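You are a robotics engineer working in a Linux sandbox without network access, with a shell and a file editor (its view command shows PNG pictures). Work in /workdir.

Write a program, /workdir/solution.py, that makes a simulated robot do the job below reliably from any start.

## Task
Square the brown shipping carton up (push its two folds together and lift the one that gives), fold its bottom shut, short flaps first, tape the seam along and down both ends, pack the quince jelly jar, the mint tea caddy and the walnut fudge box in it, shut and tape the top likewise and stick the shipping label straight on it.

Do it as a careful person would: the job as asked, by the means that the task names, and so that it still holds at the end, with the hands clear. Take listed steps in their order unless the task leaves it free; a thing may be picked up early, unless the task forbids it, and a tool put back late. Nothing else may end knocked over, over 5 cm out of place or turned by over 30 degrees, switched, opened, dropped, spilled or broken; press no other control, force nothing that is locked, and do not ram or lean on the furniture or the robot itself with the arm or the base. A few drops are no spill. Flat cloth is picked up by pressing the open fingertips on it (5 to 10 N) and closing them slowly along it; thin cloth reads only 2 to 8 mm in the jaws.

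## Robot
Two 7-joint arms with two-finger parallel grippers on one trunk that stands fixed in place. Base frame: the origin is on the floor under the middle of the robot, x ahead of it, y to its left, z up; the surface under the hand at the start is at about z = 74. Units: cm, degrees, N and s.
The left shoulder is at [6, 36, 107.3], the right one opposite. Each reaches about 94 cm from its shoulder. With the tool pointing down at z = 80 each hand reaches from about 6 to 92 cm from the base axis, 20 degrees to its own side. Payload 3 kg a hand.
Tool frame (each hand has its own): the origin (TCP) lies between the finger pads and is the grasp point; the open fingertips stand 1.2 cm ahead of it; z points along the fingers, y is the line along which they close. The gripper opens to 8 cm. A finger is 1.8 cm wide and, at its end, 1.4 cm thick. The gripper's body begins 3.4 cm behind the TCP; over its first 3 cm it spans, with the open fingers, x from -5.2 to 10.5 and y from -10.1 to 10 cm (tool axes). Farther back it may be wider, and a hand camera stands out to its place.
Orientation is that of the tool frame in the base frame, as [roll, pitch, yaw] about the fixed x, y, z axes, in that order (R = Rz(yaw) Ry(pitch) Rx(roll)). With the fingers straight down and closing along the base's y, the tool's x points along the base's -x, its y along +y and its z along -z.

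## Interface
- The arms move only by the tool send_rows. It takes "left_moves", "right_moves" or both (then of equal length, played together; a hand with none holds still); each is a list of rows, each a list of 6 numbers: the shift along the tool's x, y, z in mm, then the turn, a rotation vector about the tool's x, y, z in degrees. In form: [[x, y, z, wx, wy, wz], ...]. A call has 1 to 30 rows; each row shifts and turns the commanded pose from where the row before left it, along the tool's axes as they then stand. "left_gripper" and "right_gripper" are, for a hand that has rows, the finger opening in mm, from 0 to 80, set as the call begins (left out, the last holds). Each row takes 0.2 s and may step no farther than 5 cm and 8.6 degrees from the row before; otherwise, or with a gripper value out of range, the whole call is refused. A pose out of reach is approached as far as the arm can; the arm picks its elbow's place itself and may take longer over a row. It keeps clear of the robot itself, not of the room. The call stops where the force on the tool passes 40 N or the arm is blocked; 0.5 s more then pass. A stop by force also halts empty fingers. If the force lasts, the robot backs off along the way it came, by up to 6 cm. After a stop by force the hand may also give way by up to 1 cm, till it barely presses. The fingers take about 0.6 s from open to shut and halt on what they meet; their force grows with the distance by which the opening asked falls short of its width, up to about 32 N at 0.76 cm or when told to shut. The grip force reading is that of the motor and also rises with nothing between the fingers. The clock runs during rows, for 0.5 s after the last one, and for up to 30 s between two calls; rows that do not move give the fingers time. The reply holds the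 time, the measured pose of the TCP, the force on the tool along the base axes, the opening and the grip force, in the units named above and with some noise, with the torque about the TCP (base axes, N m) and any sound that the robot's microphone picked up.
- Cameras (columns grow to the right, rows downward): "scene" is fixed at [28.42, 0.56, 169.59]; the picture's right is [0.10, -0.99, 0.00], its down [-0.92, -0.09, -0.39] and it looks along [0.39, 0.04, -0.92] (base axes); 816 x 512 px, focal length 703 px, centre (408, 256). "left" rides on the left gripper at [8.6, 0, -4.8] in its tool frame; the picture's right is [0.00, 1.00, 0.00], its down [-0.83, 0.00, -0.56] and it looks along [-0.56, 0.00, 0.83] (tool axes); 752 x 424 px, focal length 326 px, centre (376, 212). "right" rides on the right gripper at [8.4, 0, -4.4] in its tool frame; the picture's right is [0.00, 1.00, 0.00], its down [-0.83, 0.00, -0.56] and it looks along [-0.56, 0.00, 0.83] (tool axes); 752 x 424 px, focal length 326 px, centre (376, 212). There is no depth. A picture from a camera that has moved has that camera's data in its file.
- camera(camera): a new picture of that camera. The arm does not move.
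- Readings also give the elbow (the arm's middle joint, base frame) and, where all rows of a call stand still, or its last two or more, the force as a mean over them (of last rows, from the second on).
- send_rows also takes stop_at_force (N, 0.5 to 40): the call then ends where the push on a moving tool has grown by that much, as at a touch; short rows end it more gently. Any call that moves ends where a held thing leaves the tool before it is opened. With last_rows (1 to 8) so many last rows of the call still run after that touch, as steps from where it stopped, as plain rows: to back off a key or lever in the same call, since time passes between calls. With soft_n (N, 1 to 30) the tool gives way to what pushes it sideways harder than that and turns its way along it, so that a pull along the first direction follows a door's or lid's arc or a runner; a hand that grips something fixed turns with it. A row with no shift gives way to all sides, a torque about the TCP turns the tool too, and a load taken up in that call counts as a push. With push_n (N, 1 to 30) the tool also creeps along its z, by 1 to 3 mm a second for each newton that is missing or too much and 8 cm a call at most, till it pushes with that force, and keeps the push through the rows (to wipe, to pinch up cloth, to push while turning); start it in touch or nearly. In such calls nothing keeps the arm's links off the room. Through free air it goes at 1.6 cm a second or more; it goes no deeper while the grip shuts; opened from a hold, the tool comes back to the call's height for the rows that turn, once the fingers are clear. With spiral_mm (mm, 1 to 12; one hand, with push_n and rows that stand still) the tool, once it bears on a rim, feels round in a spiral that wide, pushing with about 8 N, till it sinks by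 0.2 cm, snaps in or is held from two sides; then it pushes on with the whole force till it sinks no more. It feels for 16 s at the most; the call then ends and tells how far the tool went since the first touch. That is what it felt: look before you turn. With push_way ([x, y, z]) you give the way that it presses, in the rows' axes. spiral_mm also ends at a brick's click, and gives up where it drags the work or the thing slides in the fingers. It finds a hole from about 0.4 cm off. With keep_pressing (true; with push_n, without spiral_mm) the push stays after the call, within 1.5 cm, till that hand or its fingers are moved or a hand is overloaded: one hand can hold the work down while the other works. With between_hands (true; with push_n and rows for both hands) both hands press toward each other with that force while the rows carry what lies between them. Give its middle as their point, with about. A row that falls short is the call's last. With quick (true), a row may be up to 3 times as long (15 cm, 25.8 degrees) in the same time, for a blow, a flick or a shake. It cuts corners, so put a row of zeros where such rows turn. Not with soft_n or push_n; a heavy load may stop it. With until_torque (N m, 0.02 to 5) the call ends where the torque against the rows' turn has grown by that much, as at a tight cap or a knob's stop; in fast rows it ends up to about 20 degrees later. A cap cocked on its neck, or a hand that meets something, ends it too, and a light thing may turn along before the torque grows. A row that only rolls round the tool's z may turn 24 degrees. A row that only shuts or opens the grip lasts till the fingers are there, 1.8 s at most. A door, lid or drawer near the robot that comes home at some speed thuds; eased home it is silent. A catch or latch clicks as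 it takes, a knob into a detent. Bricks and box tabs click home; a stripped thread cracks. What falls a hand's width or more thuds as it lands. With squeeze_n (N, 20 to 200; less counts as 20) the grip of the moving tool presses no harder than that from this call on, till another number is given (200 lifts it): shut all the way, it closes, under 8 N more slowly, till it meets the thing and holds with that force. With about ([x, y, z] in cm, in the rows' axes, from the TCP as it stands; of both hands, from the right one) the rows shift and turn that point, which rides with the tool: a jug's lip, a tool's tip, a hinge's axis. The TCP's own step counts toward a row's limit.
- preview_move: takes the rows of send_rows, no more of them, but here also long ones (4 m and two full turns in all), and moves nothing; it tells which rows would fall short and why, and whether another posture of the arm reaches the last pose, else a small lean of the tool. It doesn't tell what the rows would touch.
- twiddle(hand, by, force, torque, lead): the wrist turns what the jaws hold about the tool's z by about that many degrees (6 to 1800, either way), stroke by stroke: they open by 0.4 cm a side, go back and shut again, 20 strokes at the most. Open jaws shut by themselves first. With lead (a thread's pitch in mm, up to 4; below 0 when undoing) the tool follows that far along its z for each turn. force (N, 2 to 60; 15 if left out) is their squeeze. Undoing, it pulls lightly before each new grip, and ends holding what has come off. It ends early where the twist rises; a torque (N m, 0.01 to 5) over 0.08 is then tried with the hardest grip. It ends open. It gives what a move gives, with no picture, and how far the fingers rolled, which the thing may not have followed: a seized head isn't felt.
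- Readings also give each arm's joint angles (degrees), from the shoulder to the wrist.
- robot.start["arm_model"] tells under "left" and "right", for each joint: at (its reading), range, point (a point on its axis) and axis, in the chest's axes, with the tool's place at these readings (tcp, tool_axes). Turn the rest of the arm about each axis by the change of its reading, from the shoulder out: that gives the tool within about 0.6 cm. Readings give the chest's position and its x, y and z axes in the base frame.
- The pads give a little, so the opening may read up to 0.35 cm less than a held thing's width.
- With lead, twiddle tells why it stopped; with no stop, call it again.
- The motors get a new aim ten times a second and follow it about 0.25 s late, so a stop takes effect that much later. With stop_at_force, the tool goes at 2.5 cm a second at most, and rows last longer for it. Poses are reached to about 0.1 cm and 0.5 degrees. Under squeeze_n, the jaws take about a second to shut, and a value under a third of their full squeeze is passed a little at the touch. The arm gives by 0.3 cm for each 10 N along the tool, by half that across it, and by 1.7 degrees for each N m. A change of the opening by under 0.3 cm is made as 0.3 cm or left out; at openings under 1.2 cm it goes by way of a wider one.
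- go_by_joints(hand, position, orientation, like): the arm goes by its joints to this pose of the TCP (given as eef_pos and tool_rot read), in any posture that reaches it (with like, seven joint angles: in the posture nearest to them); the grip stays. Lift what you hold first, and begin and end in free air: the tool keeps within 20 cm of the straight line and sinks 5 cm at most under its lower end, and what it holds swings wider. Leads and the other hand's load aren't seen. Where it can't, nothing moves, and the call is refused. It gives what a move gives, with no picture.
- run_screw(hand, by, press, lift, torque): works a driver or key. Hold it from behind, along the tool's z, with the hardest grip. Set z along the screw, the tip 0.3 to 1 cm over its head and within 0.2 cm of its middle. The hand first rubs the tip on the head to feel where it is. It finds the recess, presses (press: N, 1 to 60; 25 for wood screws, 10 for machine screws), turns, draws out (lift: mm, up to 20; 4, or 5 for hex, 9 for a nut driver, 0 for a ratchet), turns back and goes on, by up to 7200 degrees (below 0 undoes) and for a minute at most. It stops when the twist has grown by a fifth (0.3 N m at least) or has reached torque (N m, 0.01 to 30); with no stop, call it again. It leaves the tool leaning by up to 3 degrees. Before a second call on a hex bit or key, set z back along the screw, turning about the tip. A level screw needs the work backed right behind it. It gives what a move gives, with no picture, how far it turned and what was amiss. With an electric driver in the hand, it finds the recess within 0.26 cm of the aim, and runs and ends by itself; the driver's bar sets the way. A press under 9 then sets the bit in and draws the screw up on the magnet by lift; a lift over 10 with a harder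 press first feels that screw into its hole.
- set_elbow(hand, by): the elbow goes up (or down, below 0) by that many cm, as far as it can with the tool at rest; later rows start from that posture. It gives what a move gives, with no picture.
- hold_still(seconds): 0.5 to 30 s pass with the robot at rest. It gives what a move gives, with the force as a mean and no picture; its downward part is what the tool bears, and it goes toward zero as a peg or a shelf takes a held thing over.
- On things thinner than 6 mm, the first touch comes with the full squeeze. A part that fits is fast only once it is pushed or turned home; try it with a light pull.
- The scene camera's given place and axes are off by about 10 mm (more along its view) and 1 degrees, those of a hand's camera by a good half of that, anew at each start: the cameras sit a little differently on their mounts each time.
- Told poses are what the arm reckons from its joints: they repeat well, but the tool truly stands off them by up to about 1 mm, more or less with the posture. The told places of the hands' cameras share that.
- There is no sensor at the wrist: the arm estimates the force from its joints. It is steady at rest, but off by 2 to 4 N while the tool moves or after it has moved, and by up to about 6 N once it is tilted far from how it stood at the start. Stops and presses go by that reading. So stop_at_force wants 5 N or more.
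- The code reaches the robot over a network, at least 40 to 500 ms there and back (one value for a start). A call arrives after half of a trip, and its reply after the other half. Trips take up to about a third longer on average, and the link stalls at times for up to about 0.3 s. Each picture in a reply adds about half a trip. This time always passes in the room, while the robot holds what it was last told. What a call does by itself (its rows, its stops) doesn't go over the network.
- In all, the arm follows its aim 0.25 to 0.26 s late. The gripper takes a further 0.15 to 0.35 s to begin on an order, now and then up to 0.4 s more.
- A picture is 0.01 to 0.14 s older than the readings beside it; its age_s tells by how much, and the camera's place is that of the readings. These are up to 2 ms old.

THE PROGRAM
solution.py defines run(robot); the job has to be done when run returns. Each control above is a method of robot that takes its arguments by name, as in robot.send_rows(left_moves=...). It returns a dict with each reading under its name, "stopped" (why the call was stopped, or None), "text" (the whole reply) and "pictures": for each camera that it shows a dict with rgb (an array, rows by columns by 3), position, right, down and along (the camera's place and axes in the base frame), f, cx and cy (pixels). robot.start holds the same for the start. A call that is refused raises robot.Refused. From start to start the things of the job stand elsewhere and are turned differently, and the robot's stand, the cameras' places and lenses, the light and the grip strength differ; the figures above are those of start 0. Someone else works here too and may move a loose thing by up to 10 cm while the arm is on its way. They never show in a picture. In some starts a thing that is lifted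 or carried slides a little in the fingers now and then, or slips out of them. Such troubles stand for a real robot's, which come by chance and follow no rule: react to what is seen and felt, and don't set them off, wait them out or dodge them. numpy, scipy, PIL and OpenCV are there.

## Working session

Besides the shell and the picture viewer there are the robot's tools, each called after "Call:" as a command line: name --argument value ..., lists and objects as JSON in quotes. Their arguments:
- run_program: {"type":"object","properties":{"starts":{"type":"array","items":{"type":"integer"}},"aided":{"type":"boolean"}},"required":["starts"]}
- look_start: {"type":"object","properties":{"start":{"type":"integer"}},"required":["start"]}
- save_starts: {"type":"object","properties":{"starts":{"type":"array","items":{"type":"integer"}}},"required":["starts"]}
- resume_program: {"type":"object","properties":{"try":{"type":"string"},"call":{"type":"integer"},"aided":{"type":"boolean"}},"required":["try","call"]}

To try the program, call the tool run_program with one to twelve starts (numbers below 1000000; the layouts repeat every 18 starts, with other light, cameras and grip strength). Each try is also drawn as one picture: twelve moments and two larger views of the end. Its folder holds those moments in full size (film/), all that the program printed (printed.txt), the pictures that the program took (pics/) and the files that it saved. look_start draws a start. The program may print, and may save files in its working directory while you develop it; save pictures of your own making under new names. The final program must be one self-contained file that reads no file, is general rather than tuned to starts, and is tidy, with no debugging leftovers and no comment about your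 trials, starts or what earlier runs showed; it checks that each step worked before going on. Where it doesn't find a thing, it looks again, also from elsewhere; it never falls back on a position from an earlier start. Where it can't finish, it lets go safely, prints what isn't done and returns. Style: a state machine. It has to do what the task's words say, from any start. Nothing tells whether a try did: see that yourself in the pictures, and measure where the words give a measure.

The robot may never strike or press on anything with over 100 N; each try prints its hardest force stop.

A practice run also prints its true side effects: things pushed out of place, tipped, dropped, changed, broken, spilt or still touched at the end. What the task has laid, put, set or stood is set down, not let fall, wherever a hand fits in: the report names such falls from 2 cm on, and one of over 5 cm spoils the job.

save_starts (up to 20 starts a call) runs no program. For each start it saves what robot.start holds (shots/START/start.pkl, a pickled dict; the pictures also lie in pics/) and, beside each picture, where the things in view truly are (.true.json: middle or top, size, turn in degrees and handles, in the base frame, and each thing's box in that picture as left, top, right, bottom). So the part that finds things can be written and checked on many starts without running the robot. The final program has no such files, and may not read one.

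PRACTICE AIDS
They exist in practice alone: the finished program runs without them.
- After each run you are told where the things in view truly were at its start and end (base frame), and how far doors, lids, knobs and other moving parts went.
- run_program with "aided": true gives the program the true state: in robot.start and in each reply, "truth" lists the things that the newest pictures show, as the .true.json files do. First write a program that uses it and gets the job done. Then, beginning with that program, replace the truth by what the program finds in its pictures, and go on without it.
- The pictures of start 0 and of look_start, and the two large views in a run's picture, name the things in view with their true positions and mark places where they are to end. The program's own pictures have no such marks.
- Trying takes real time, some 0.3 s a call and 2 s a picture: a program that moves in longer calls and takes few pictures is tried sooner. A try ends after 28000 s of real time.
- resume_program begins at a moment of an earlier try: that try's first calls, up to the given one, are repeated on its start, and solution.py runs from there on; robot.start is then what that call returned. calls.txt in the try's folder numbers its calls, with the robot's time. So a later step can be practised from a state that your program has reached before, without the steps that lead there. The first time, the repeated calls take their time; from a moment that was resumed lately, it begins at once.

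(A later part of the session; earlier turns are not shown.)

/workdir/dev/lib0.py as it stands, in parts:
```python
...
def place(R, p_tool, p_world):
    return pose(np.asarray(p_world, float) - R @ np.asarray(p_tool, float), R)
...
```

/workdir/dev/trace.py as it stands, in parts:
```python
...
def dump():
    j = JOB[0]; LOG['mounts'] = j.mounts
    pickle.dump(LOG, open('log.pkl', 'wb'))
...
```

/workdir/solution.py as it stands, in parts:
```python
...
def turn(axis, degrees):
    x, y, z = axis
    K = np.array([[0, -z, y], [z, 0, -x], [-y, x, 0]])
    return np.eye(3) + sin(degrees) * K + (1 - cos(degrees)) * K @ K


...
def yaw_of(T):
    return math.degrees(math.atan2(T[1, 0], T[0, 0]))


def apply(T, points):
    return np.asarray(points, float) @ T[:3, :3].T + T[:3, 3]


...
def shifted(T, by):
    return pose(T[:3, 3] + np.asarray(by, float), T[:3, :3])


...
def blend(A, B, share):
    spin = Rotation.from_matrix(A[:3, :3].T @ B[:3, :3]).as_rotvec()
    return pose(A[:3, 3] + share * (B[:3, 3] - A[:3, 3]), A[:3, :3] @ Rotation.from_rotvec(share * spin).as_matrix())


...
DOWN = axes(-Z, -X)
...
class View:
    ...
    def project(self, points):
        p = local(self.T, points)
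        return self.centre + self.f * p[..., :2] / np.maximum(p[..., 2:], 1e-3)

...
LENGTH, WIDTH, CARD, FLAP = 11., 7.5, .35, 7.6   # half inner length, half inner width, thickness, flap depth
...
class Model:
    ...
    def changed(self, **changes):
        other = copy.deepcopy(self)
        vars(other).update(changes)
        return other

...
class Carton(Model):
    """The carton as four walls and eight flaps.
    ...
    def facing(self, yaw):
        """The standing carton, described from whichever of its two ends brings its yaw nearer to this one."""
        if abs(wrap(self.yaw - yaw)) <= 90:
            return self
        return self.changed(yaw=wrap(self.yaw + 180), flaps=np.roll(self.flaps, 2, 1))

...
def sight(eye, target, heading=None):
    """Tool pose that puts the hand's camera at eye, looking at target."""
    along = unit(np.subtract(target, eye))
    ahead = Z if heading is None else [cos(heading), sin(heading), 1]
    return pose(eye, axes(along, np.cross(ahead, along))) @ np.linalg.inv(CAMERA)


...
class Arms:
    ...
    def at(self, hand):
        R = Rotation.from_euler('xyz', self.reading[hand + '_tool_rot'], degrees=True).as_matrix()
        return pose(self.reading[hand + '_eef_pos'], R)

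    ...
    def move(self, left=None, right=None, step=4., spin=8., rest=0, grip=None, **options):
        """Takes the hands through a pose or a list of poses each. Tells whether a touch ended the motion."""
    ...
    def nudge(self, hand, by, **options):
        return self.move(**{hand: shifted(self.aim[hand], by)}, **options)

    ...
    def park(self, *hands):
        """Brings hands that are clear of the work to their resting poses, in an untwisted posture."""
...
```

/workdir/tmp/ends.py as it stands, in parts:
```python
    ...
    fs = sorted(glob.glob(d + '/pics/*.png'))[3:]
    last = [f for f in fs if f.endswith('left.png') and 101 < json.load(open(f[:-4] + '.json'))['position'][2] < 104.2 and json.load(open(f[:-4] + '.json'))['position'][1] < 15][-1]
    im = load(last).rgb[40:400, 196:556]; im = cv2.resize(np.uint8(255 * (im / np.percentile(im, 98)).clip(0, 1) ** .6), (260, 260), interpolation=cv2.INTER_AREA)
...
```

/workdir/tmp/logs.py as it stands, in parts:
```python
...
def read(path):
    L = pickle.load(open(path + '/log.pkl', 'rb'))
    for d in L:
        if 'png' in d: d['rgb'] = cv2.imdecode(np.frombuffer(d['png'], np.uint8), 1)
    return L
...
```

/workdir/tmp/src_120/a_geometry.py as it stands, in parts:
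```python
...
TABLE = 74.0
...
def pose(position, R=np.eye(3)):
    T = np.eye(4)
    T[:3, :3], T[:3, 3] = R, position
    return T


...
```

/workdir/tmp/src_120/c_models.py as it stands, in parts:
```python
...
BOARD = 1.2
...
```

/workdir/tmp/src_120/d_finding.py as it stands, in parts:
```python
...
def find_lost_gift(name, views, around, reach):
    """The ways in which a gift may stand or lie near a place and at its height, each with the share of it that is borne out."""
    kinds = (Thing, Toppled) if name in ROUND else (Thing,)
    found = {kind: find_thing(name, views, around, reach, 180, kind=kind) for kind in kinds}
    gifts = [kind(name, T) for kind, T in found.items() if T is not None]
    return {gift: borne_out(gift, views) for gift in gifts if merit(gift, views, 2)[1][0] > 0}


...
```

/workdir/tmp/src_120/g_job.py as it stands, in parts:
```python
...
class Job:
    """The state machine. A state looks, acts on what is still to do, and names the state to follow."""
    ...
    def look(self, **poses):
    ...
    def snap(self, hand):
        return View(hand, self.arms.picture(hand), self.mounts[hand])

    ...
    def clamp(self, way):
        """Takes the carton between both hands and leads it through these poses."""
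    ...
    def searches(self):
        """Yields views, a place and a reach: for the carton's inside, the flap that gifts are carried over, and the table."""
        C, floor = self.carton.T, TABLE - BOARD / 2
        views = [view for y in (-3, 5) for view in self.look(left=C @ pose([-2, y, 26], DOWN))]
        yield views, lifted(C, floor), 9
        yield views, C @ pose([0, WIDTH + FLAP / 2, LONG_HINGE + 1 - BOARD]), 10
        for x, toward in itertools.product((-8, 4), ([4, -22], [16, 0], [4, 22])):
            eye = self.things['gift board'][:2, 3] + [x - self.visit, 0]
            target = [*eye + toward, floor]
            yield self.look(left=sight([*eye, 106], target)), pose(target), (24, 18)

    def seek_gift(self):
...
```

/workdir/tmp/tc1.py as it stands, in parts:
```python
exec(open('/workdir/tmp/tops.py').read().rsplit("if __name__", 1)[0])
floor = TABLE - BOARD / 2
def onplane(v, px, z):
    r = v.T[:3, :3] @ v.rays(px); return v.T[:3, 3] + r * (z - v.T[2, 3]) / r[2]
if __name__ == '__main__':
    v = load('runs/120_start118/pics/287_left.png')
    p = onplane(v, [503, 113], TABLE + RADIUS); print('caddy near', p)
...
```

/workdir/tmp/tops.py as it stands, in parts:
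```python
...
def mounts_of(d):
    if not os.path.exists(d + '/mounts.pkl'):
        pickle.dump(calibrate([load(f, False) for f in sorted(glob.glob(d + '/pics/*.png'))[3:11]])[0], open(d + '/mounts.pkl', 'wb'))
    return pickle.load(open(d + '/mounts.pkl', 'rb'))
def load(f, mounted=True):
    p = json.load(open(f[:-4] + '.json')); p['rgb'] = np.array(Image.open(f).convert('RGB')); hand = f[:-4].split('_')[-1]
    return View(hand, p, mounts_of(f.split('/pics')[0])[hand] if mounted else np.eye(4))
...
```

View /workdir/tmp/m.png

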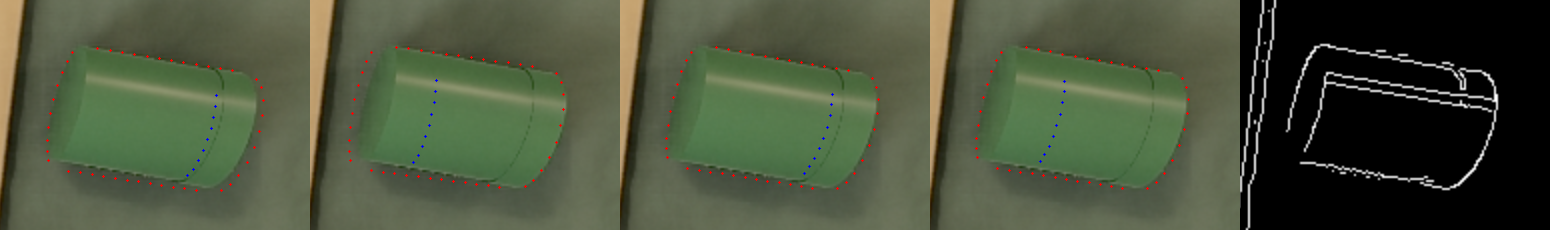

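```bash
cd /workdir && export OMP_NUM_THREADS=1 && nproc && cat > tmp/tc2.py <<'E'
exec(open('/workdir/tmp/tc1.py').read().rsplit("if __name__", 1)[0])
import multiprocessing, time
cv2.setNumThreads(1)
def files():
    out = []
    for f in sorted(glob.glob('/workdir/runs/1[012]*/pics/*left.json')):
        p = json.load(open(f)); d = f.split('/pics')[0]
        if abs(p['position'][2] - 106) < .7 and 15 < p['position'][1] < 40 and d.split('/')[-1][:3] in ('104', '118', '120') and int(f.split('/')[-1].split('_')[0]) > 40: out.append(f[:-5] + '.png')
    return out
def work(f):
    v = load(f); t = onplane(v, v.centre, floor); res = {}
    for name in ('jar', 'caddy', 'fudge'):
        for z in (floor, TABLE - BOARD, TABLE):
            t0 = time.process_time()
            res[name, round(z, 1)] = [(type(g).__name__, g.place.round(1).tolist(), round(g.yaw), round(float(b), 2)) for g, b in find_lost_gift(name, [v], pose([*t[:2], z]), (24, 18)).items()]
    return f, res, time.process_time() - t0
if __name__ == '__main__':
    fs = files(); print(len(fs), flush=True)
    for d in {f.split('/pics')[0] for f in fs}: mounts_of(d)
    with multiprocessing.Pool(os.cpu_count()) as pool: R = pool.map(work, fs, 1)
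    pickle.dump(R, open('/workdir/tmp/tc2.pkl', 'wb'))
    for f, res, t in R:
        for name in ('jar', 'caddy', 'fudge'):
            rows = [res[name, z] for z in (73.4, 72.8, 74.)]
            if any(rows): print(f.split('runs/')[1].replace('/pics/', ' ').replace('_left.png', '').replace('start', ''), name, ' | '.join(','.join('%s(%.0f,%.0f)%.2f' % (k[:2], *p, b) for k, p, y, b in r) or '-' for r in rows))
E
timeout 570 python3 tmp/tc2.py
```

```text
1
78
104_89 253 jar Th(70,13)0.92 | Th(70,13)0.94 | Th(70,13)0.92
104_90 252 jar Th(59,8)0.89 | Th(60,8)0.92 | Th(59,9)0.78
104_92 266 jar - | To(78,-12)0.61 | -
104_92 269 caddy To(80,25)0.91 | To(80,25)0.95 | To(79,25)0.82
104_92 269 fudge Th(63,28)0.95 | Th(63,28)0.95 | Th(63,28)1.00
104_92 299 caddy - | To(78,41)0.84 | To(77,41)0.61
104_92 299 fudge Th(63,28)0.98 | Th(63,28)0.95 | Th(63,28)1.00
104_92 301 caddy To(77,41)0.70 | To(78,41)0.91 | To(77,40)0.61
104_92 304 jar To(72,-11)0.63 | - | To(72,-11)0.68
104_92 306 fudge - | - | Th(101,11)0.62
104_92 308 jar - | To(63,29)0.74 | -
104_92 308 caddy To(78,41)0.82 | To(78,41)0.95 | -
104_92 308 fudge - | Th(63,29)0.89 | -
104_92 338 caddy Th(75,39)0.67 | Th(76,40)0.92 | -
104_92 338 fudge Th(63,28)0.93 | Th(63,28)0.95 | Th(63,28)1.00
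104_92 341 caddy Th(75,39)0.72 | Th(76,40)0.89,To(76,41)0.64 | -
104_92 345 caddy Th(76,39)0.61 | Th(76,40)0.78 | -
104_92 347 caddy Th(76,39)0.61 | Th(76,40)0.75 | -
104_93 285 caddy Th(68,28)0.94 | Th(68,28)0.89 | Th(68,28)0.89
104_93 285 fudge - | Th(75,28)0.62 | Th(74,28)0.76
104_94 273 jar Th(59,9)0.92 | Th(59,8)0.97 | Th(59,9)0.78
104_94 273 fudge - | - | Th(81,2)0.63
104_94 295 jar To(40,2)0.64 | To(39,1)0.62 | -
104_94 295 fudge Th(48,10)0.64 | Th(48,10)0.64 | -
104_94 297 caddy Th(59,32)1.00 | Th(59,31)0.86 | Th(59,32)1.00
104_94 297 fudge Th(74,33)0.95 | Th(74,33)0.95 | Th(73,33)0.98
104_99 246 jar Th(59,9)0.81 | Th(59,9)0.89 | Th(59,9)0.72
118_102 257 fudge Th(48,-1)0.64 | Th(48,-1)0.64 | Th(49,-0)0.62
118_102 259 jar Th(55,24)0.81 | Th(55,24)0.93 | Th(55,24)0.80
118_102 259 caddy Th(64,24)1.00 | Th(65,24)0.86 | Th(64,24)0.97
118_102 259 fudge Th(74,24)0.95 | Th(75,24)0.93 | Th(74,24)0.93
118_104 280 jar - | To(48,1)0.61 | -
118_104 283 caddy Th(59,21)0.92 | Th(59,21)0.92 | Th(59,21)0.92
118_104 283 fudge Th(79,20)0.95 | Th(79,20)0.98 | Th(79,20)0.95
118_107 244 jar Th(70,13)0.89 | Th(70,13)0.94 | Th(70,14)0.78
118_108 263 jar Th(60,8)0.92 | Th(59,8)0.89 | Th(60,8)0.89
118_112 250 jar - | To(74,1)0.65 | -
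118_112 252 jar Th(54,30)0.76 | Th(54,30)0.84 | Th(54,30)0.84
118_112 252 caddy Th(64,31)1.00 | Th(64,31)0.78 | Th(64,31)1.00
118_112 252 fudge Th(74,33)0.98 | Th(74,33)0.95 | Th(73,33)0.98
118_112 270 jar Th(60,8)0.89 | Th(60,8)0.92 | Th(60,8)0.75
118_112 293 jar To(74,2)0.62 | To(75,1)0.69 | To(74,2)0.65
118_112 293 fudge - | - | Th(49,11)0.64
118_112 295 caddy To(57,30)0.79 | To(57,30)0.89 | To(56,30)0.76
118_112 295 fudge Th(74,33)0.98 | Th(74,33)0.95 | Th(73,33)0.98
118_112 325 jar To(74,2)0.76 | To(75,1)0.72 | To(74,2)0.76
118_112 327 caddy - | To(67,48)0.82 | -
118_112 327 fudge Th(74,33)0.95 | Th(74,33)0.93 | Th(73,32)0.90
118_112 329 caddy - | To(67,48)0.80 | -
118_112 333 caddy To(67,47)0.73 | To(67,47)0.74 | To(67,46)0.67
118_112 333 fudge Th(73,33)1.00 | Th(74,33)0.95 | Th(73,33)1.00
118_112 335 caddy - | To(68,48)0.89 | -
118_112 367 caddy Th(68,46)0.97 | Th(68,47)1.00 | Th(67,46)0.72
118_112 367 fudge Th(74,33)0.98 | Th(74,33)0.98 | Th(73,33)0.95
120_101 267 caddy Th(60,26)1.00 | Th(60,26)0.72 | Th(60,26)1.00
120_101 267 fudge Th(78,23)0.98 | Th(79,23)0.93 | Th(78,23)0.98
120_101 295 jar - | To(73,-4)0.63 | To(74,-2)0.67
120_101 297 caddy Th(57,27)0.92 | Th(57,27)0.92 | Th(57,27)0.88
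120_101 297 fudge Th(78,23)0.98 | Th(79,23)0.93 | Th(78,23)0.95
120_114 275 jar - | - | To(78,22)0.68
120_114 275 caddy Th(63,25)1.00 | Th(63,25)0.78 | Th(63,25)1.00
120_114 275 fudge Th(79,22)0.98 | Th(80,22)0.93 | Th(79,22)0.95
120_115 263 jar To(72,15)0.61 | - | To(72,15)0.70
120_115 263 fudge - | Th(73,16)0.95 | -
120_115 265 jar Th(55,24)0.85 | Th(55,25)0.81 | Th(55,24)0.81
120_115 265 caddy Th(64,20)1.00 | Th(65,20)0.92 | Th(64,20)1.00
120_115 265 fudge Th(73,16)0.95 | Th(73,16)0.98 | Th(73,16)0.95
120_116 275 caddy Th(66,26)0.94 | Th(67,26)0.83 | Th(66,26)0.97
120_117 251 jar Th(59,8)0.92 | Th(59,8)0.97 | Th(60,8)0.81
120_117 276 caddy Th(58,33)1.00 | Th(58,33)0.83 | Th(58,33)1.00
120_117 276 fudge Th(73,32)0.95 | Th(74,32)0.93 | Th(73,32)0.98
120_118 285 jar To(41,2)0.61 | To(41,-4)0.68 | -
120_118 287 caddy - | To(61,38)0.80 | -
120_118 287 fudge Th(73,26)0.95 | Th(74,26)0.98 | Th(73,26)1.00
120_118 289 caddy To(61,38)0.61 | To(61,38)0.86 | -
120_118 292 fudge - | - | Th(95,4)0.64
120_118 294 jar - | - | To(67,28)0.61
120_118 294 fudge Th(73,26)1.00 | Th(73,26)0.93 | Th(73,26)0.98
120_118 296 caddy - | To(61,38)0.89 | -
120_118 316 caddy - | To(61,38)0.77 | -
120_118 316 fudge Th(73,26)0.95 | Th(74,26)0.93 | Th(73,26)0.93
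120_118 318 caddy - | To(61,38)0.89 | -
120_118 322 fudge Th(73,26)1.00 | Th(73,26)0.98 | Th(73,26)0.98
120_118 324 caddy - | To(61,38)0.89 | -
120_118 343 caddy - | To(61,38)0.82 | -
120_118 343 fudge Th(73,26)0.95 | Th(74,26)0.95 | Th(73,26)0.95
120_118 345 caddy To(60,38)0.61 | To(61,38)0.89 | -
120_118 349 fudge Th(73,26)1.00 | Th(73,26)0.98 | Th(73,26)0.98
120_118 351 caddy - | To(61,38)0.93 | -
120_118 383 caddy Th(67,42)1.00 | Th(67,42)1.00 | Th(67,41)1.00
120_118 383 fudge Th(73,26)0.95 | Th(74,26)0.95 | Th(73,26)0.95
120_120 256 fudge Th(48,-0)0.62 | Th(48,-1)0.67 | -
120_120 258 jar Th(54,24)0.92 | Th(54,24)0.92 | Th(54,24)0.88
120_120 258 caddy Th(64,24)1.00 | Th(65,24)0.75 | Th(64,24)1.00
120_120 258 fudge Th(74,24)0.98 | Th(75,24)0.95 | Th(74,24)0.98
120_120 299 fudge Th(48,-0)0.62 | Th(48,-1)0.62 | -
120_120 301 caddy Th(64,24)1.00 | Th(65,24)0.75 | Th(64,24)1.00
120_120 301 fudge Th(74,24)0.98 | Th(74,24)1.00 | Th(74,24)0.95
```

```bash
cd /workdir && python3 - <<'E'
from PIL import Image
import numpy as np, cv2
ims=[]
for n in (264,353,381,383,385,402):
    im=np.uint8(255*(np.array(Image.open('/workdir/runs/120_start118/pics/%d_left.png'%n).convert('RGB'))/255)**.65)
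    cv2.putText(im,str(n),(5,30),0,1,(255,255,0),2); ims.append(im)
Image.fromarray(np.vstack([np.hstack(ims[i:i+2]) for i in (0,2,4)])).save('/workdir/tmp/m2.png')
E
```

```text
(no output)
```

View /workdir/tmp/m2.png

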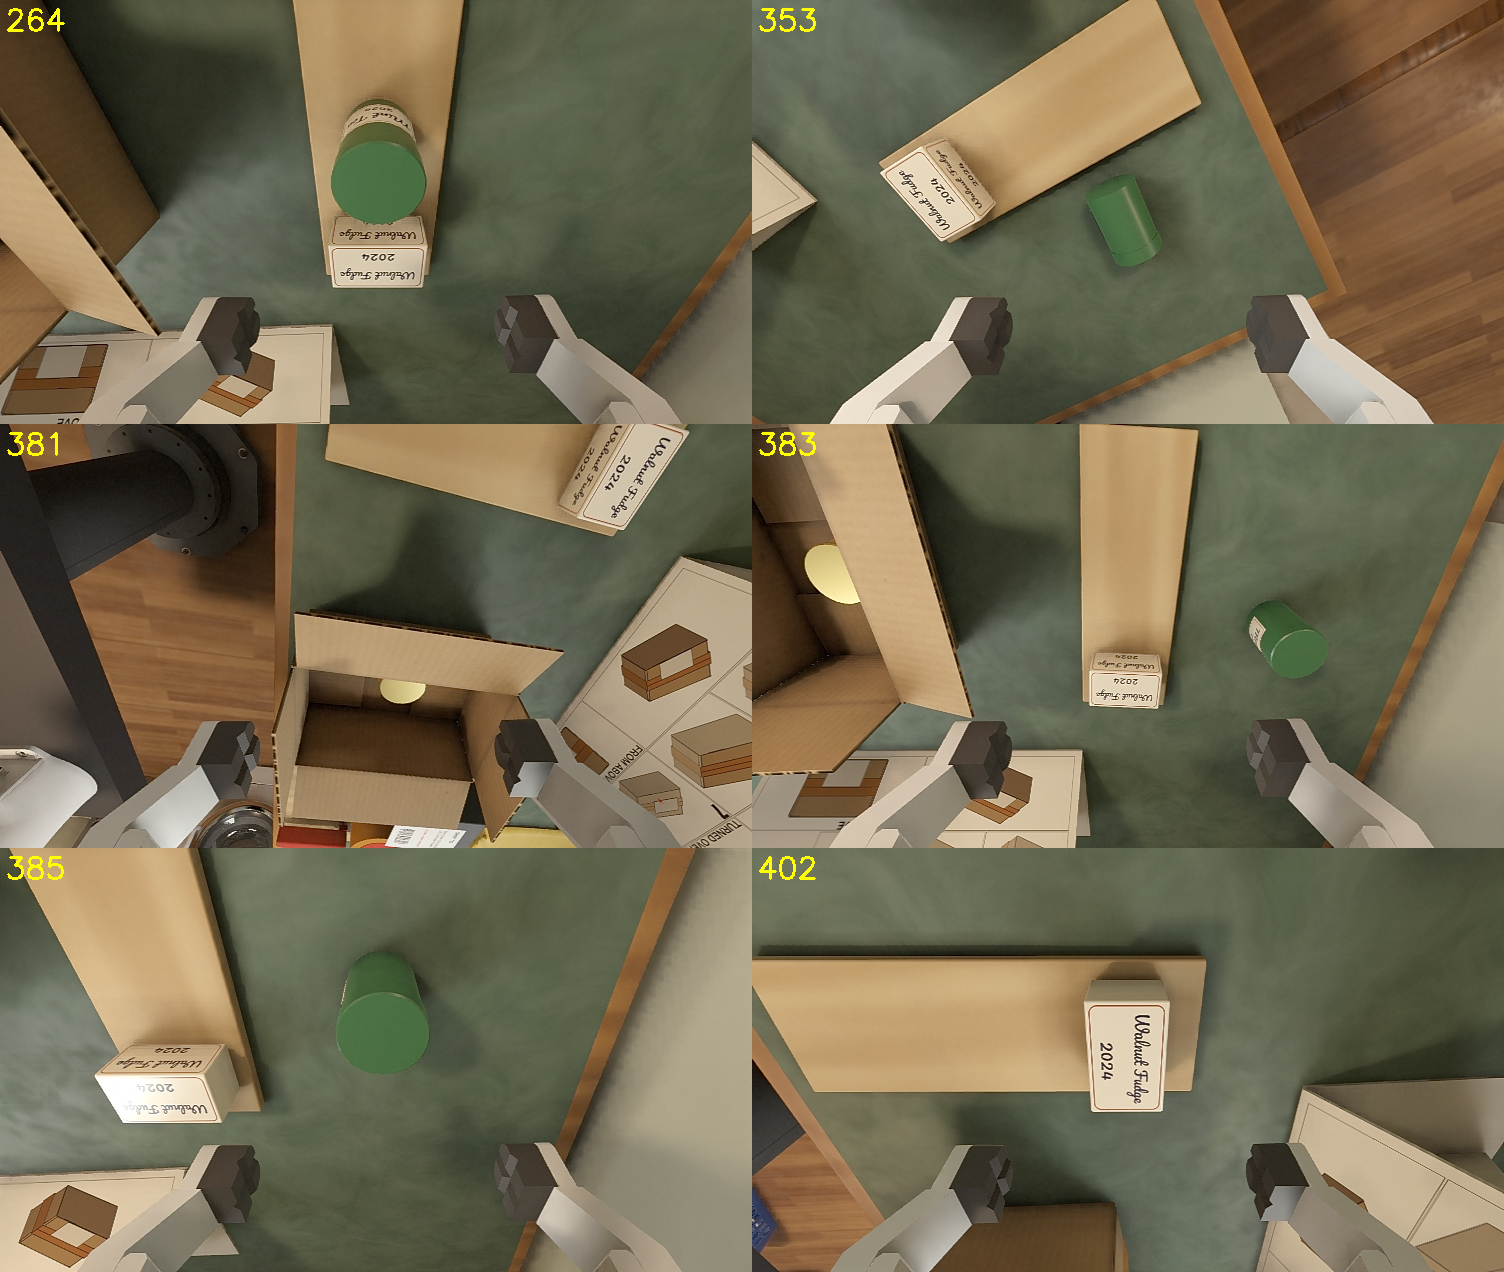

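```bash
cd /workdir && export OMP_NUM_THREADS=1 && python3 - <<'E'
f='/workdir/src/g_job.py'; s=open(f).read()
old='''        """Yields views, a place and a reach: for the carton's inside, the flap that gifts are carried over, and the table."""
        C, floor = self.carton.T, TABLE - BOARD / 2
'''
new='''        """Yields views, a place and a reach: for the carton's inside, the flap that gifts are carried over, the mat and the board."""
        C, floor = self.carton.T, TABLE - BOARD / 2
'''
assert s.count(old)==1; s=s.replace(old,new)
old='''            target = [*eye + toward, floor]
            yield self.look(left=sight([*eye, 106], target)), pose(target), (24, 18)
'''
new='''            views = self.look(left=sight([*eye, 106], [*eye + toward, floor]))
            for height in (TABLE - BOARD, TABLE):
                yield views, pose([*eye + toward, height]), (24, 18)
'''
assert s.count(old)==1; s=s.replace(old,new); open(f,'w').write(s)
E
python3 build.py final && diff tmp/solution_final_120.py solution.py; cp solution.py tmp/solution_final_new.py
cat > dev/ends_look.py <<'E'


def look_at_ends(job):
    """Practice only: pictures of both end walls once the job is over."""
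    arms, carton = job.arms, job.carton.facing(0)
    def shot(hand, C, at, yaw, name):
        T = C @ pose(at, turn(Z, yaw) @ DOWN)
        with contextlib.suppress(OutOfReach):
            arms.move(**{hand: [shifted(T, 10 * Z), T]}, spin=7, rest=2, grip=80)
        view = job.snap(hand)
        P = np.array([[(math.copysign(LENGTH + CARD, at[0]), y, z) for y in np.arange(-8, 8, .064)] for z in np.arange(6.4, -6.4, -.064)])
        u = np.float32(view.project(apply(C, P.reshape(-1, 3))).reshape(*P.shape[:2], 2))
        cv2.imwrite(name, cv2.remap(view.rgb, u, None, cv2.INTER_CUBIC)[..., ::-1])
        with contextlib.suppress(OutOfReach):
            arms.nudge(hand, 10 * Z)
        arms.park(hand)
    shot('left', carton.T, [-27, 9, 19], -90, 'end_near.png')
    goal = carton.changed(yaw=-50)
    job.clamp([blend(carton.T, goal.T, k / 20) for k in range(21)])
    shot('right', goal.T, [25, -4, 19], 90, 'end_far.png')
E
python3 - <<'E'
import pickle
CS=pickle.load(open('/workdir/tmp/cs.pkl','rb'))
s=open('/workdir/tmp/solution_final_new.py').read()+open('/workdir/dev/ends_look.py').read()+f'''
def run(robot):
    job = Job(robot); C = np.array({CS[1041.0][1]!r})
    job.carton = Carton(C[:2, 3], yaw_of(C), False)
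    look_at_ends(job)
'''
open('/workdir/solution.py','w').write(s)
E
```

```text
final 1766 lines
1584c1584
<         """Yields views, a place and a reach: for the carton's inside, the flap that gifts are carried over, and the table."""
---
>         """Yields views, a place and a reach: for the carton's inside, the flap that gifts are carried over, the mat and the board."""
1591,1592c1591,1593
<             target = [*eye + toward, floor]
<             yield self.look(left=sight([*eye, 106], target)), pose(target), (24, 18)
---
>             views = self.look(left=sight([*eye, 106], [*eye + toward, floor]))
>             for height in (TABLE - BOARD, TABLE):
>                 yield views, pose([*eye + toward, height]), (24, 18)
```

Call:
resume_program --try "120_start123" --call 383

```text
start 123: the program crashed; ended at 1068 s after 10 calls; force stops 0; side effects: none; picture: runs/123_start123/film.png
truly, at the start (base frame, cm): brown shipping carton middle [74.2, 1.5, 74.2], turned -90.0 degrees; quince jelly jar middle [61.5, 26.1, 78.7], turned -104.0 degrees; brown shipping carton inside top [69.7, 1.5, 81.8], turned -90.0 degrees; mint tea caddy middle [70.7, 23.8, 78.9], turned -104.0 degrees; walnut fudge box middle [79.9, 21.5, 77.2], turned -104.0 degrees; shipping label middle [83.8, -33.9, 82.7], turned -95.0 degrees; gift board middle [70.7, 23.8, 74.6], turned -104.0 degrees; brown shipping carton back bottom flap middle [65.3, -13.5, 75.1], turned to 0.0 degrees (shut 90.0, open 0.0); brown shipping carton back wall middle [74.2, -13.5, 75.1], turned to 178.0 degrees (shut 90.0, open 0.0); brown shipping carton left bottom flap middle [65.7, 5.0, 74.8], turned to 0.0 degrees (shut 90.0, open 0.0); brown shipping carton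 back top flap middle [83.1, -13.5, 75.1], turned to 0.0 degrees (shut 90.0, open 0.0); brown shipping carton front bottom flap middle [65.3, 1.5, 74.2], turned to 0.0 degrees (shut 90.0, open 0.0); brown shipping carton left wall middle [74.2, 5.0, 74.8], turned to 2.0 degrees (shut 90.0, open 0.0); label feeder middle [86.4, -34.2, 78.9], turned -95.0 degrees; mailing board middle [76.2, -40.4, 74.6], turned -95.0 degrees; brown shipping carton front top flap middle [83.1, 1.5, 74.2], turned to 0.0 degrees (shut 90.0, open 0.0)
truly, at the end (base frame, cm): brown shipping carton middle [66.4, -13.0, 79.2], turned 160.0 degrees; shipping label middle [68.0, -9.1, 84.5], turned -110.0 degrees; brown shipping carton right top flap middle [62.1, -3.1, 83.9], turned to 90.0 degrees (shut 90.0, open 0.0); brown shipping carton back top flap middle [70.1, -2.0, 84.3], turned to 90.3 degrees (shut 90.0, open 0.0); brown shipping carton back wall middle [71.5, 1.6, 79.2], turned to 91.3 degrees (shut 90.0, open 0.0); brown shipping carton right wall middle [58.5, -1.8, 79.2], turned to 88.7 degrees (shut 90.0, open 0.0); brown shipping carton front top flap middle [67.7, -9.4, 84.3], turned to 90.3 degrees (shut 90.0, open 0.0); brown shipping carton left top flap middle [75.8, -8.3, 83.9], turned to 90.0 degrees (shut 90.0, open 0.0); brown shipping carton left wall middle [79.4, -9.6, 79.2], turned to 88.7 degrees (shut 90.0, open 0.0); gift board middle [70.7, 23.8, 74.6], turned -104.0 degrees; carton leaflet middle [105.9, -6.6, 87.3], turned -89.0 degrees; mailing board middle [76.3, -40.4, 74.6], turned -96.0 degrees; label feeder middle [86.6, -34.2, 78.9], turned -96.0 degrees; red tape gun middle [72.9, -46.1, 78.1], turned -6.0 degrees
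truly, parts that move: brown shipping carton back bottom flap turns from 90 (shut) to 0 (open) degrees: 0 at the start, 0 to 0 on the way, 0 at the end; brown shipping carton back wall turns from 90 (shut) to 0 (open) degrees: 178 at the start, 91.3 to 178 on the way, 91.3 at the end; brown shipping carton left bottom flap turns from 90 (shut) to 0 (open) degrees: 0 at the start, 0 to 0 on the way, 0 at the end; brown shipping carton back top flap turns from 90 (shut) to 0 (open) degrees: 0 at the start, 0 to 90.3 on the way, 90.3 at the end; brown shipping carton front bottom flap turns from 90 (shut) to 0 (open) degrees: 0 at the start, 0 to 0 on the way, 0 at the end; brown shipping carton left wall turns from 90 (shut) to 0 (open) degrees: 2 at the start, 2 to 88.7 on the way, 88.7 at the end; brown shipping carton front top flap turns from 90 (shut) to 0 (open) degrees: 0 at the start, 0 to 90.3 on the way, 90.3 at the end; brown shipping carton right top flap turns from 90 (shut) to 0 (open) degrees: 90 at the start, 90 to 90 on the way, 90 at the end
Traceback (most recent call last):
  File "solution.py", line 1790, in run
    look_at_ends(job)
    ~~~~~~~~~~~~^^^^^
  File "solution.py", line 1784, in look_at_ends
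    job.clamp([blend(carton.T, goal.T, k / 20) for k in range(21)])
    ~~~~~~~~~^^^^^^^^^^^^^^^^^^^^^^^^^^^^^^^^^^^^^^^^^^^^^^^^^^^^^^
  File "solution.py", line 1260, in clamp
    arms.move(**both(lambda side: clamp_pose(way[-1], side, 11)), step=.5)
    ~~~~~~~~~^^^^^^^^^^^^^^^^^^^^^^^^^^^^^^^^^^^^^^^^^^^^^^^^^^^^^^^^^^^^^
  File "solution.py", line 776, in move
    raise OutOfReach('a pose was out of reach')
<run_path>.OutOfReach: a pose was out of reach
```

```bash
cd /workdir && export OMP_NUM_THREADS=1 && cat > dev/ends_look.py <<'E'


def look_at_ends(job):
    """Practice only: pictures of both end walls once the job is over."""
    arms, C = job.arms, job.carton.facing(0).T
    for hand, side, T in (('left', -1, C @ pose([-27, 9, 19], turn(Z, -90) @ DOWN)),
                          ('right', 1, pose([min(84, C[0, 3] + 24), C[1, 3] - 16, 97], turn(Z, 90) @ DOWN))):
        with contextlib.suppress(OutOfReach):
            arms.move(**{hand: [shifted(T, 8 * Z), T]}, spin=7, rest=2, grip=80)
        view = job.snap(hand)
        P = np.array([[(side * (LENGTH + CARD), y, z) for y in np.arange(-8, 8, .064)] for z in np.arange(6.4, -6.4, -.064)])
        u = np.float32(view.project(apply(C, P.reshape(-1, 3))).reshape(*P.shape[:2], 2))
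        cv2.imwrite('end_%s.png' % ('near' if side < 0 else 'far'), cv2.remap(view.rgb, u, None, cv2.INTER_CUBIC)[..., ::-1])
        with contextlib.suppress(OutOfReach):
            arms.nudge(hand, 10 * Z)
        arms.park(hand)
E
python3 - <<'E'
import pickle
CS=pickle.load(open('/workdir/tmp/cs.pkl','rb'))
s=open('/workdir/tmp/solution_final_new.py').read()+open('/workdir/dev/ends_look.py').read()+f'''
def run(robot):
    job = Job(robot); C = np.array({CS[1041.0][1]!r})
    job.carton = Carton(C[:2, 3], yaw_of(C), False)
    look_at_ends(job)
'''
open('/workdir/solution.py','w').write(s)
E
```

```text
(no output)
```

Call:
resume_program --try "120_start123" --call 383

```text
start 123: the program ran to its end; ended at 1059 s after 8 calls; force stops 0; side effects: none; picture: runs/124_start123/film.png
truly, at the start (base frame, cm): brown shipping carton middle [74.2, 1.5, 74.2], turned -90.0 degrees; quince jelly jar middle [61.5, 26.1, 78.7], turned -104.0 degrees; brown shipping carton inside top [69.7, 1.5, 81.8], turned -90.0 degrees; mint tea caddy middle [70.7, 23.8, 78.9], turned -104.0 degrees; walnut fudge box middle [79.9, 21.5, 77.2], turned -104.0 degrees; shipping label middle [83.8, -33.9, 82.7], turned -95.0 degrees; gift board middle [70.7, 23.8, 74.6], turned -104.0 degrees; brown shipping carton back bottom flap middle [65.3, -13.5, 75.1], turned to 0.0 degrees (shut 90.0, open 0.0); brown shipping carton back wall middle [74.2, -13.5, 75.1], turned to 178.0 degrees (shut 90.0, open 0.0); brown shipping carton left bottom flap middle [65.7, 5.0, 74.8], turned to 0.0 degrees (shut 90.0, open 0.0); brown shipping carton back top flap middle [83.1, -13.5, 75.1], turned to 0.0 degrees (shut 90.0, open 0.0); brown shipping carton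 front bottom flap middle [65.3, 1.5, 74.2], turned to 0.0 degrees (shut 90.0, open 0.0); brown shipping carton left wall middle [74.2, 5.0, 74.8], turned to 2.0 degrees (shut 90.0, open 0.0); label feeder middle [86.4, -34.2, 78.9], turned -95.0 degrees; mailing board middle [76.2, -40.4, 74.6], turned -95.0 degrees; brown shipping carton front top flap middle [83.1, 1.5, 74.2], turned to 0.0 degrees (shut 90.0, open 0.0)
truly, at the end (base frame, cm): brown shipping carton middle [66.4, -13.0, 79.2], turned 160.0 degrees; shipping label middle [68.0, -9.1, 84.5], turned -110.0 degrees; brown shipping carton front top flap middle [67.7, -9.4, 84.3], turned to 90.3 degrees (shut 90.0, open 0.0); red tape gun middle [72.9, -46.1, 78.1], turned -6.0 degrees; brown shipping carton right top flap middle [62.1, -3.1, 83.9], turned to 90.0 degrees (shut 90.0, open 0.0); gift board middle [70.7, 23.8, 74.6], turned -104.0 degrees
truly, parts that move: brown shipping carton back bottom flap turns from 90 (shut) to 0 (open) degrees: 0 at the start, 0 to 0 on the way, 0 at the end; brown shipping carton back wall turns from 90 (shut) to 0 (open) degrees: 178 at the start, 91.3 to 178 on the way, 91.3 at the end; brown shipping carton left bottom flap turns from 90 (shut) to 0 (open) degrees: 0 at the start, 0 to 0 on the way, 0 at the end; brown shipping carton back top flap turns from 90 (shut) to 0 (open) degrees: 0 at the start, 0 to 90.3 on the way, 90.3 at the end; brown shipping carton front bottom flap turns from 90 (shut) to 0 (open) degrees: 0 at the start, 0 to 0 on the way, 0 at the end; brown shipping carton left wall turns from 90 (shut) to 0 (open) degrees: 2 at the start, 2 to 88.7 on the way, 88.7 at the end; brown shipping carton front top flap turns from 90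 (shut) to 0 (open) degrees: 0 at the start, 0 to 90.3 on the way, 90.3 at the end; brown shipping carton right top flap turns from 90 (shut) to 0 (open) degrees: 90 at the start, 90 to 90 on the way, 90 at the end
```

```bash
cd /workdir && cp tmp/solution_final_120.py solution.py && d=$(ls -d runs/124_*) && python3 - $d <<'E'
import sys, glob, numpy as np
from PIL import Image
d=sys.argv[1]
a=np.hstack([np.array(Image.open(d+'/end_%s.png'%k)) for k in ('near','far')])
b=np.array(Image.open(sorted(glob.glob(d+'/pics/*right.png'))[-1]).convert('RGB'))
m=np.zeros((424,1252,3),np.uint8); m[:a.shape[0],:a.shape[1]]=a; m[:,500:]=b
Image.fromarray(np.uint8(255*(m/255)**.7)).save('/workdir/tmp/m.png')
E
```

```text
(no output)
```

View /workdir/tmp/m.png

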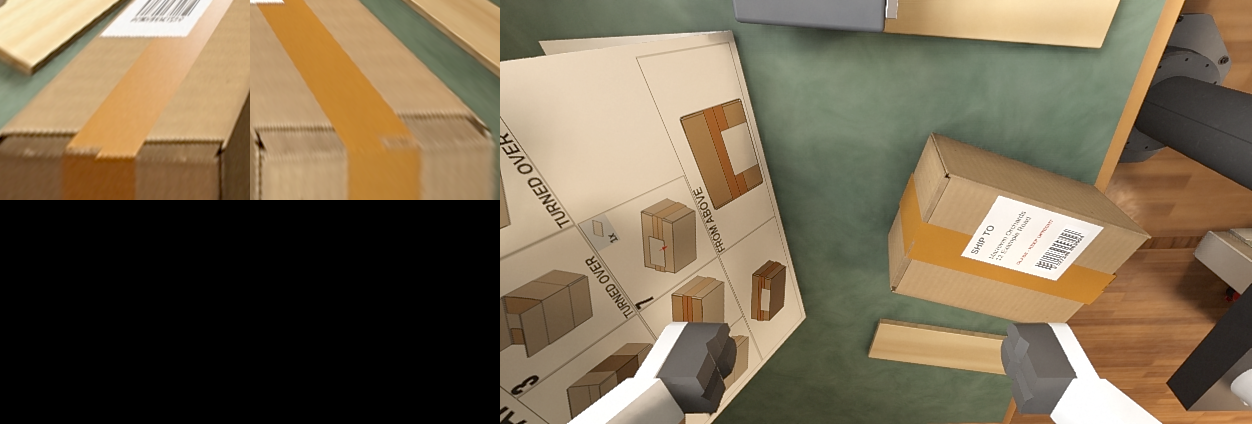

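```bash
cd /workdir && cat tmp/solution_final_new.py dev/ends_look.py > solution.py && cat >> solution.py <<'E'


_jobs, _init, _run = [], Job.__init__, run
def _keep(self, robot):
    _init(self, robot); _jobs.append(self)
Job.__init__ = _keep
def run(robot):
    _run(robot)
    with contextlib.suppress(Setback):
        look_at_ends(_jobs[0])
E
python3 -m py_compile solution.py
```

```text
(no output)
```

Call:
run_program --starts '[124,125,126,127,128,129,130,131,132,133,134,135]'

```text
start 124: the program ran to its end; ended at 1123 s after 413 calls; force stops 0; side effects: none; picture: runs/125_start124/film.png
truly, at the start (base frame, cm): brown shipping carton middle [74.2, 6.5, 74.2], turned -90.0 degrees; quince jelly jar middle [64.3, 33.1, 78.7], turned -107.0 degrees; brown shipping carton inside top [69.7, 6.5, 81.8], turned -90.0 degrees; mint tea caddy middle [73.4, 30.2, 78.9], turned -107.0 degrees; walnut fudge box middle [82.4, 27.3, 77.2], turned -107.0 degrees; shipping label middle [84.0, -28.6, 82.7], turned -91.0 degrees; brown shipping carton back bottom flap middle [65.3, -8.5, 75.1], turned to 0.0 degrees (shut 90.0, open 0.0); brown shipping carton back wall middle [74.2, -8.5, 75.1], turned to 178.0 degrees (shut 90.0, open 0.0); label feeder middle [86.6, -28.7, 78.9], turned -91.0 degrees; gift board middle [73.4, 30.2, 74.6], turned -107.0 degrees; brown shipping carton back top flap middle [83.1, -8.5, 75.1], turned to 0.0 degrees (shut 90.0, open 0.0); brown shipping carton left bottom flap middle [65.7, 10.0, 74.8], turned to 0.0 degrees (shut 90.0, open 0.0); red tape gun middle [75.3, -40.9, 78.1], turned -1.0 degrees; mailing board middle [76.9, -35.7, 74.6], turned -91.0 degrees; brown shipping carton front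 bottom flap middle [65.3, 6.5, 74.2], turned to 0.0 degrees (shut 90.0, open 0.0); brown shipping carton left wall middle [74.2, 10.0, 74.8], turned to 2.0 degrees (shut 90.0, open 0.0)
truly, at the end (base frame, cm): brown shipping carton middle [66.5, -8.2, 79.2], turned 160.0 degrees; shipping label middle [68.0, -4.7, 84.5], turned -110.0 degrees; red tape gun middle [74.2, -41.7, 78.1], turned -1.0 degrees; gift board middle [73.4, 30.2, 74.6], turned -107.0 degrees; brown shipping carton front top flap middle [67.8, -4.6, 84.3], turned to 90.3 degrees (shut 90.0, open 0.0); brown shipping carton right top flap middle [62.1, 1.7, 83.9], turned to 89.9 degrees (shut 90.0, open 0.0)
truly, parts that move: brown shipping carton back bottom flap turns from 90 (shut) to 0 (open) degrees: 0 at the start, -1.4 to 90.4 on the way, 90 at the end; brown shipping carton back wall turns from 90 (shut) to 0 (open) degrees: 178 at the start, 45 to 178 on the way, 91.4 at the end; brown shipping carton back top flap turns from 90 (shut) to 0 (open) degrees: 0 at the start, -120.6 to 90.3 on the way, 90.3 at the end; brown shipping carton left bottom flap turns from 90 (shut) to 0 (open) degrees: 0 at the start, -1.4 to 152.8 on the way, 89.7 at the end; brown shipping carton front bottom flap turns from 90 (shut) to 0 (open) degrees: 0 at the start, -2.2 to 90.4 on the way, 90 at the end; brown shipping carton left wall turns from 90 (shut) to 0 (open) degrees: 2 at the start, 2 to 135 on the way, 88.6 at the end; brown shipping carton right bottom flap turns from 90 (shut) to 0 (open) degrees: -0 at the start, -0 to 156.2 on the way, 89.8 at the end; brown shipping carton right wall turns from 90 (shut) to 0 (open) degrees: 2 at the start, 2 to 135 on the way, 88.6 at the end
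The carton is packed, taped and labelled.

start 125: the program ran to its end; ended at 1191 s after 390 calls; force stops 0; side effects: none; picture: runs/125_start125/film.png
truly, at the start (base frame, cm): brown shipping carton middle [74.2, 16.5, 74.2], turned -90.0 degrees; quince jelly jar middle [80.4, 35.1, 78.7], turned 79.0 degrees; brown shipping carton inside top [69.7, 16.5, 81.8], turned -90.0 degrees; mint tea caddy middle [71.1, 37.0, 78.9], turned 79.0 degrees; walnut fudge box middle [61.8, 38.8, 77.2], turned 79.0 degrees; shipping label middle [81.3, -18.5, 82.7], turned -92.0 degrees; brown shipping carton left bottom flap middle [65.7, 20.0, 74.8], turned to 0.0 degrees (shut 90.0, open 0.0); gift board middle [71.1, 37.0, 74.6], turned 79.0 degrees; brown shipping carton front bottom flap middle [65.3, 16.5, 74.2], turned to 0.0 degrees (shut 90.0, open 0.0); brown shipping carton back bottom flap middle [65.3, 1.5, 75.1], turned to 0.0 degrees (shut 90.0, open 0.0); brown shipping carton right bottom flap middle [65.7, -2.0, 74.4], turned to -0.0 degrees (shut 90.0, open 0.0)
truly, at the end (base frame, cm): brown shipping carton middle [66.3, 2.1, 79.2], turned 160.0 degrees; shipping label middle [67.8, 5.8, 84.5], turned -111.0 degrees; brown shipping carton right top flap middle [61.8, 12.0, 83.9], turned to 90.0 degrees (shut 90.0, open 0.0); brown shipping carton back top flap middle [69.9, 13.1, 84.3], turned to 90.3 degrees (shut 90.0, open 0.0); brown shipping carton right wall middle [58.2, 13.2, 79.2], turned to 88.5 degrees (shut 90.0, open 0.0); red tape gun middle [71.1, -31.1, 78.1], turned -4.0 degrees; brown shipping carton back wall middle [71.2, 16.7, 79.2], turned to 91.5 degrees (shut 90.0, open 0.0); gift board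 middle [71.1, 37.0, 74.6], turned 79.0 degrees; brown shipping carton front top flap middle [67.6, 5.7, 84.3], turned to 90.3 degrees (shut 90.0, open 0.0)
truly, parts that move: brown shipping carton left bottom flap turns from 90 (shut) to 0 (open) degrees: 0 at the start, -0.6 to 150.9 on the way, 89.7 at the end; brown shipping carton front bottom flap turns from 90 (shut) to 0 (open) degrees: 0 at the start, -2 to 90.3 on the way, 90 at the end; brown shipping carton back bottom flap turns from 90 (shut) to 0 (open) degrees: 0 at the start, -1.5 to 90.4 on the way, 90 at the end; brown shipping carton right bottom flap turns from 90 (shut) to 0 (open) degrees: -0 at the start, -0 to 152.1 on the way, 89.7 at the end; brown shipping carton left wall turns from 90 (shut) to 0 (open) degrees: 2 at the start, 2 to 135 on the way, 88.5 at the end; brown shipping carton back wall turns from 90 (shut) to 0 (open) degrees: 178 at the start, 45 to 178 on the way, 91.5 at the end; brown shipping carton left top flap turns from 90 (shut) to 0 (open) degrees: 0 at the start, -0.2 to 148.9 on the way, 90 at the end; brown shipping carton front top flap turns from 90 (shut) to 0 (open) degrees: 0 at the start, -120.4 to 90.3 on the way, 90.3 at the end
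The carton is packed, taped and labelled.

start 126: the program ran to its end; ended at 1121 s after 405 calls; force stops 1, the hardest at 40 N; side effects: none; picture: runs/125_start126/film.png
truly, at the start (base frame, cm): brown shipping carton middle [64.2, 11.5, 74.2], turned -90.0 degrees; quince jelly jar middle [81.8, 33.3, 78.7], turned 83.0 degrees; brown shipping carton inside top [59.7, 11.5, 81.8], turned -90.0 degrees; mint tea caddy middle [72.4, 34.5, 78.9], turned 83.0 degrees; walnut fudge box middle [62.9, 35.7, 77.2], turned 83.0 degrees; shipping label middle [70.7, -21.8, 82.7], turned -86.0 degrees; brown shipping carton back bottom flap middle [55.3, -3.5, 75.1], turned to 0.0 degrees (shut 90.0, open 0.0); brown shipping carton back wall middle [64.2, -3.5, 75.1], turned to 178.0 degrees (shut 90.0, open 0.0); label feeder middle [73.3, -21.6, 78.9], turned -86.0 degrees; mailing board middle [64.3, -29.5, 74.6], turned -86.0 degrees; brown shipping carton back top flap middle [73.1, -3.5, 75.1], turned to 0.0 degrees (shut 90.0, open 0.0); red tape gun middle [63.2, -34.8, 78.1], turned 4.0 degrees; brown shipping carton front bottom flap middle [55.3, 11.5, 74.2], turned to 0.0 degrees (shut 90.0, open 0.0); brown shipping carton left bottom flap middle [55.7, 15.0, 74.8], turned to 0.0 degrees (shut 90.0, open 0.0); brown shipping carton left wall middle [64.2, 15.0, 74.8], turned to 2.0 degrees (shut 90.0, open 0.0); brown shipping carton front top flap middle [73.1, 11.5, 74.2], turned to 0.0 degrees (shut 90.0, open 0.0)
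truly, at the end (base frame, cm): brown shipping carton middle [59.8, -3.2, 79.2], turned 180.0 degrees; shipping label middle [60.3, 0.8, 84.5], turned -90.0 degrees; red tape gun middle [62.5, -35.0, 78.1], turned 4.0 degrees; brown shipping carton back top flap middle [59.6, 8.3, 84.3], turned to 90.3 degrees (shut 90.0, open 0.0); mailing board middle [64.4, -29.5, 74.6], turned -86.0 degrees; brown shipping carton back wall middle [59.6, 12.2, 79.2], turned to 91.2 degrees (shut 90.0, open 0.0); brown shipping carton right top flap middle [52.3, 4.6, 83.9], turned to 89.9 degrees (shut 90.0, open 0.0); label feeder middle [73.4, -21.5, 78.9], turned -86.0 degrees; gift board middle [72.4, 34.5, 74.6], turned 83.0 degrees; brown shipping carton left top flap middle [67.1, 4.4, 83.9], turned to 90.0 degrees (shut 90.0, open 0.0); brown shipping carton front top flap middle [59.9, 0.6, 84.3], turned to 90.3 degrees (shut 90.0, open 0.0); brown shipping carton right wall middle [48.5, 4.5, 79.2], turned to 88.8 degrees (shut 90.0, open 0.0)
truly, parts that move: brown shipping carton back bottom flap turns from 90 (shut) to 0 (open) degrees: 0 at the start, -1.5 to 90.5 on the way, 90 at the end; brown shipping carton back wall turns from 90 (shut) to 0 (open) degrees: 178 at the start, 45 to 178 on the way, 91.2 at the end; brown shipping carton back top flap turns from 90 (shut) to 0 (open) degrees: 0 at the start, -122.1 to 90.3 on the way, 90.3 at the end; brown shipping carton front bottom flap turns from 90 (shut) to 0 (open) degrees: 0 at the start, -2 to 90.5 on the way, 90 at the end; brown shipping carton left bottom flap turns from 90 (shut) to 0 (open) degrees: 0 at the start, -0.9 to 155.8 on the way, 91.4 at the end; brown shipping carton left wall turns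 from 90 (shut) to 0 (open) degrees: 2 at the start, 2 to 135 on the way, 88.8 at the end; brown shipping carton front top flap turns from 90 (shut) to 0 (open) degrees: 0 at the start, -120.5 to 90.3 on the way, 90.3 at the end; brown shipping carton right bottom flap turns from 90 (shut) to 0 (open) degrees: -0 at the start, -0 to 153 on the way, 89.8 at the end
The carton is packed, taped and labelled.

start 127: the program ran to its end; ended at 1112 s after 393 calls; force stops 0; side effects: none; picture: runs/125_start127/film.png
truly, at the start (base frame, cm): brown shipping carton middle [69.2, 1.5, 74.2], turned -90.0 degrees; quince jelly jar middle [58.8, 23.1, 78.7], turned -93.0 degrees; brown shipping carton inside top [64.7, 1.5, 81.8], turned -90.0 degrees; mint tea caddy middle [68.3, 22.7, 78.9], turned -93.0 degrees; walnut fudge box middle [77.8, 22.2, 77.2], turned -93.0 degrees; shipping label middle [79.1, -33.8, 82.7], turned -95.0 degrees; brown shipping carton back bottom flap middle [60.3, -13.5, 75.1], turned to 0.0 degrees (shut 90.0, open 0.0); brown shipping carton back wall middle [69.2, -13.5, 75.1], turned to 178.0 degrees (shut 90.0, open 0.0); brown shipping carton back top flap middle [78.1, -13.5, 75.1], turned to 0.0 degrees (shut 90.0, open 0.0); gift board middle [68.3, 22.7, 74.6], turned -93.0 degrees; label feeder middle [81.7, -34.0, 78.9], turned -95.0 degrees; brown shipping carton front bottom flap middle [60.3, 1.5, 74.2], turned to 0.0 degrees (shut 90.0, open 0.0); mailing board middle [71.5, -40.3, 74.6], turned -95.0 degrees; brown shipping carton left bottom flap middle [60.7, 5.0, 74.8], turned to 0.0 degrees (shut 90.0, open 0.0); red tape gun middle [69.6, -45.3, 78.1], turned -5.0 degrees; brown shipping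 carton left wall middle [69.2, 5.0, 74.8], turned to 2.0 degrees (shut 90.0, open 0.0)
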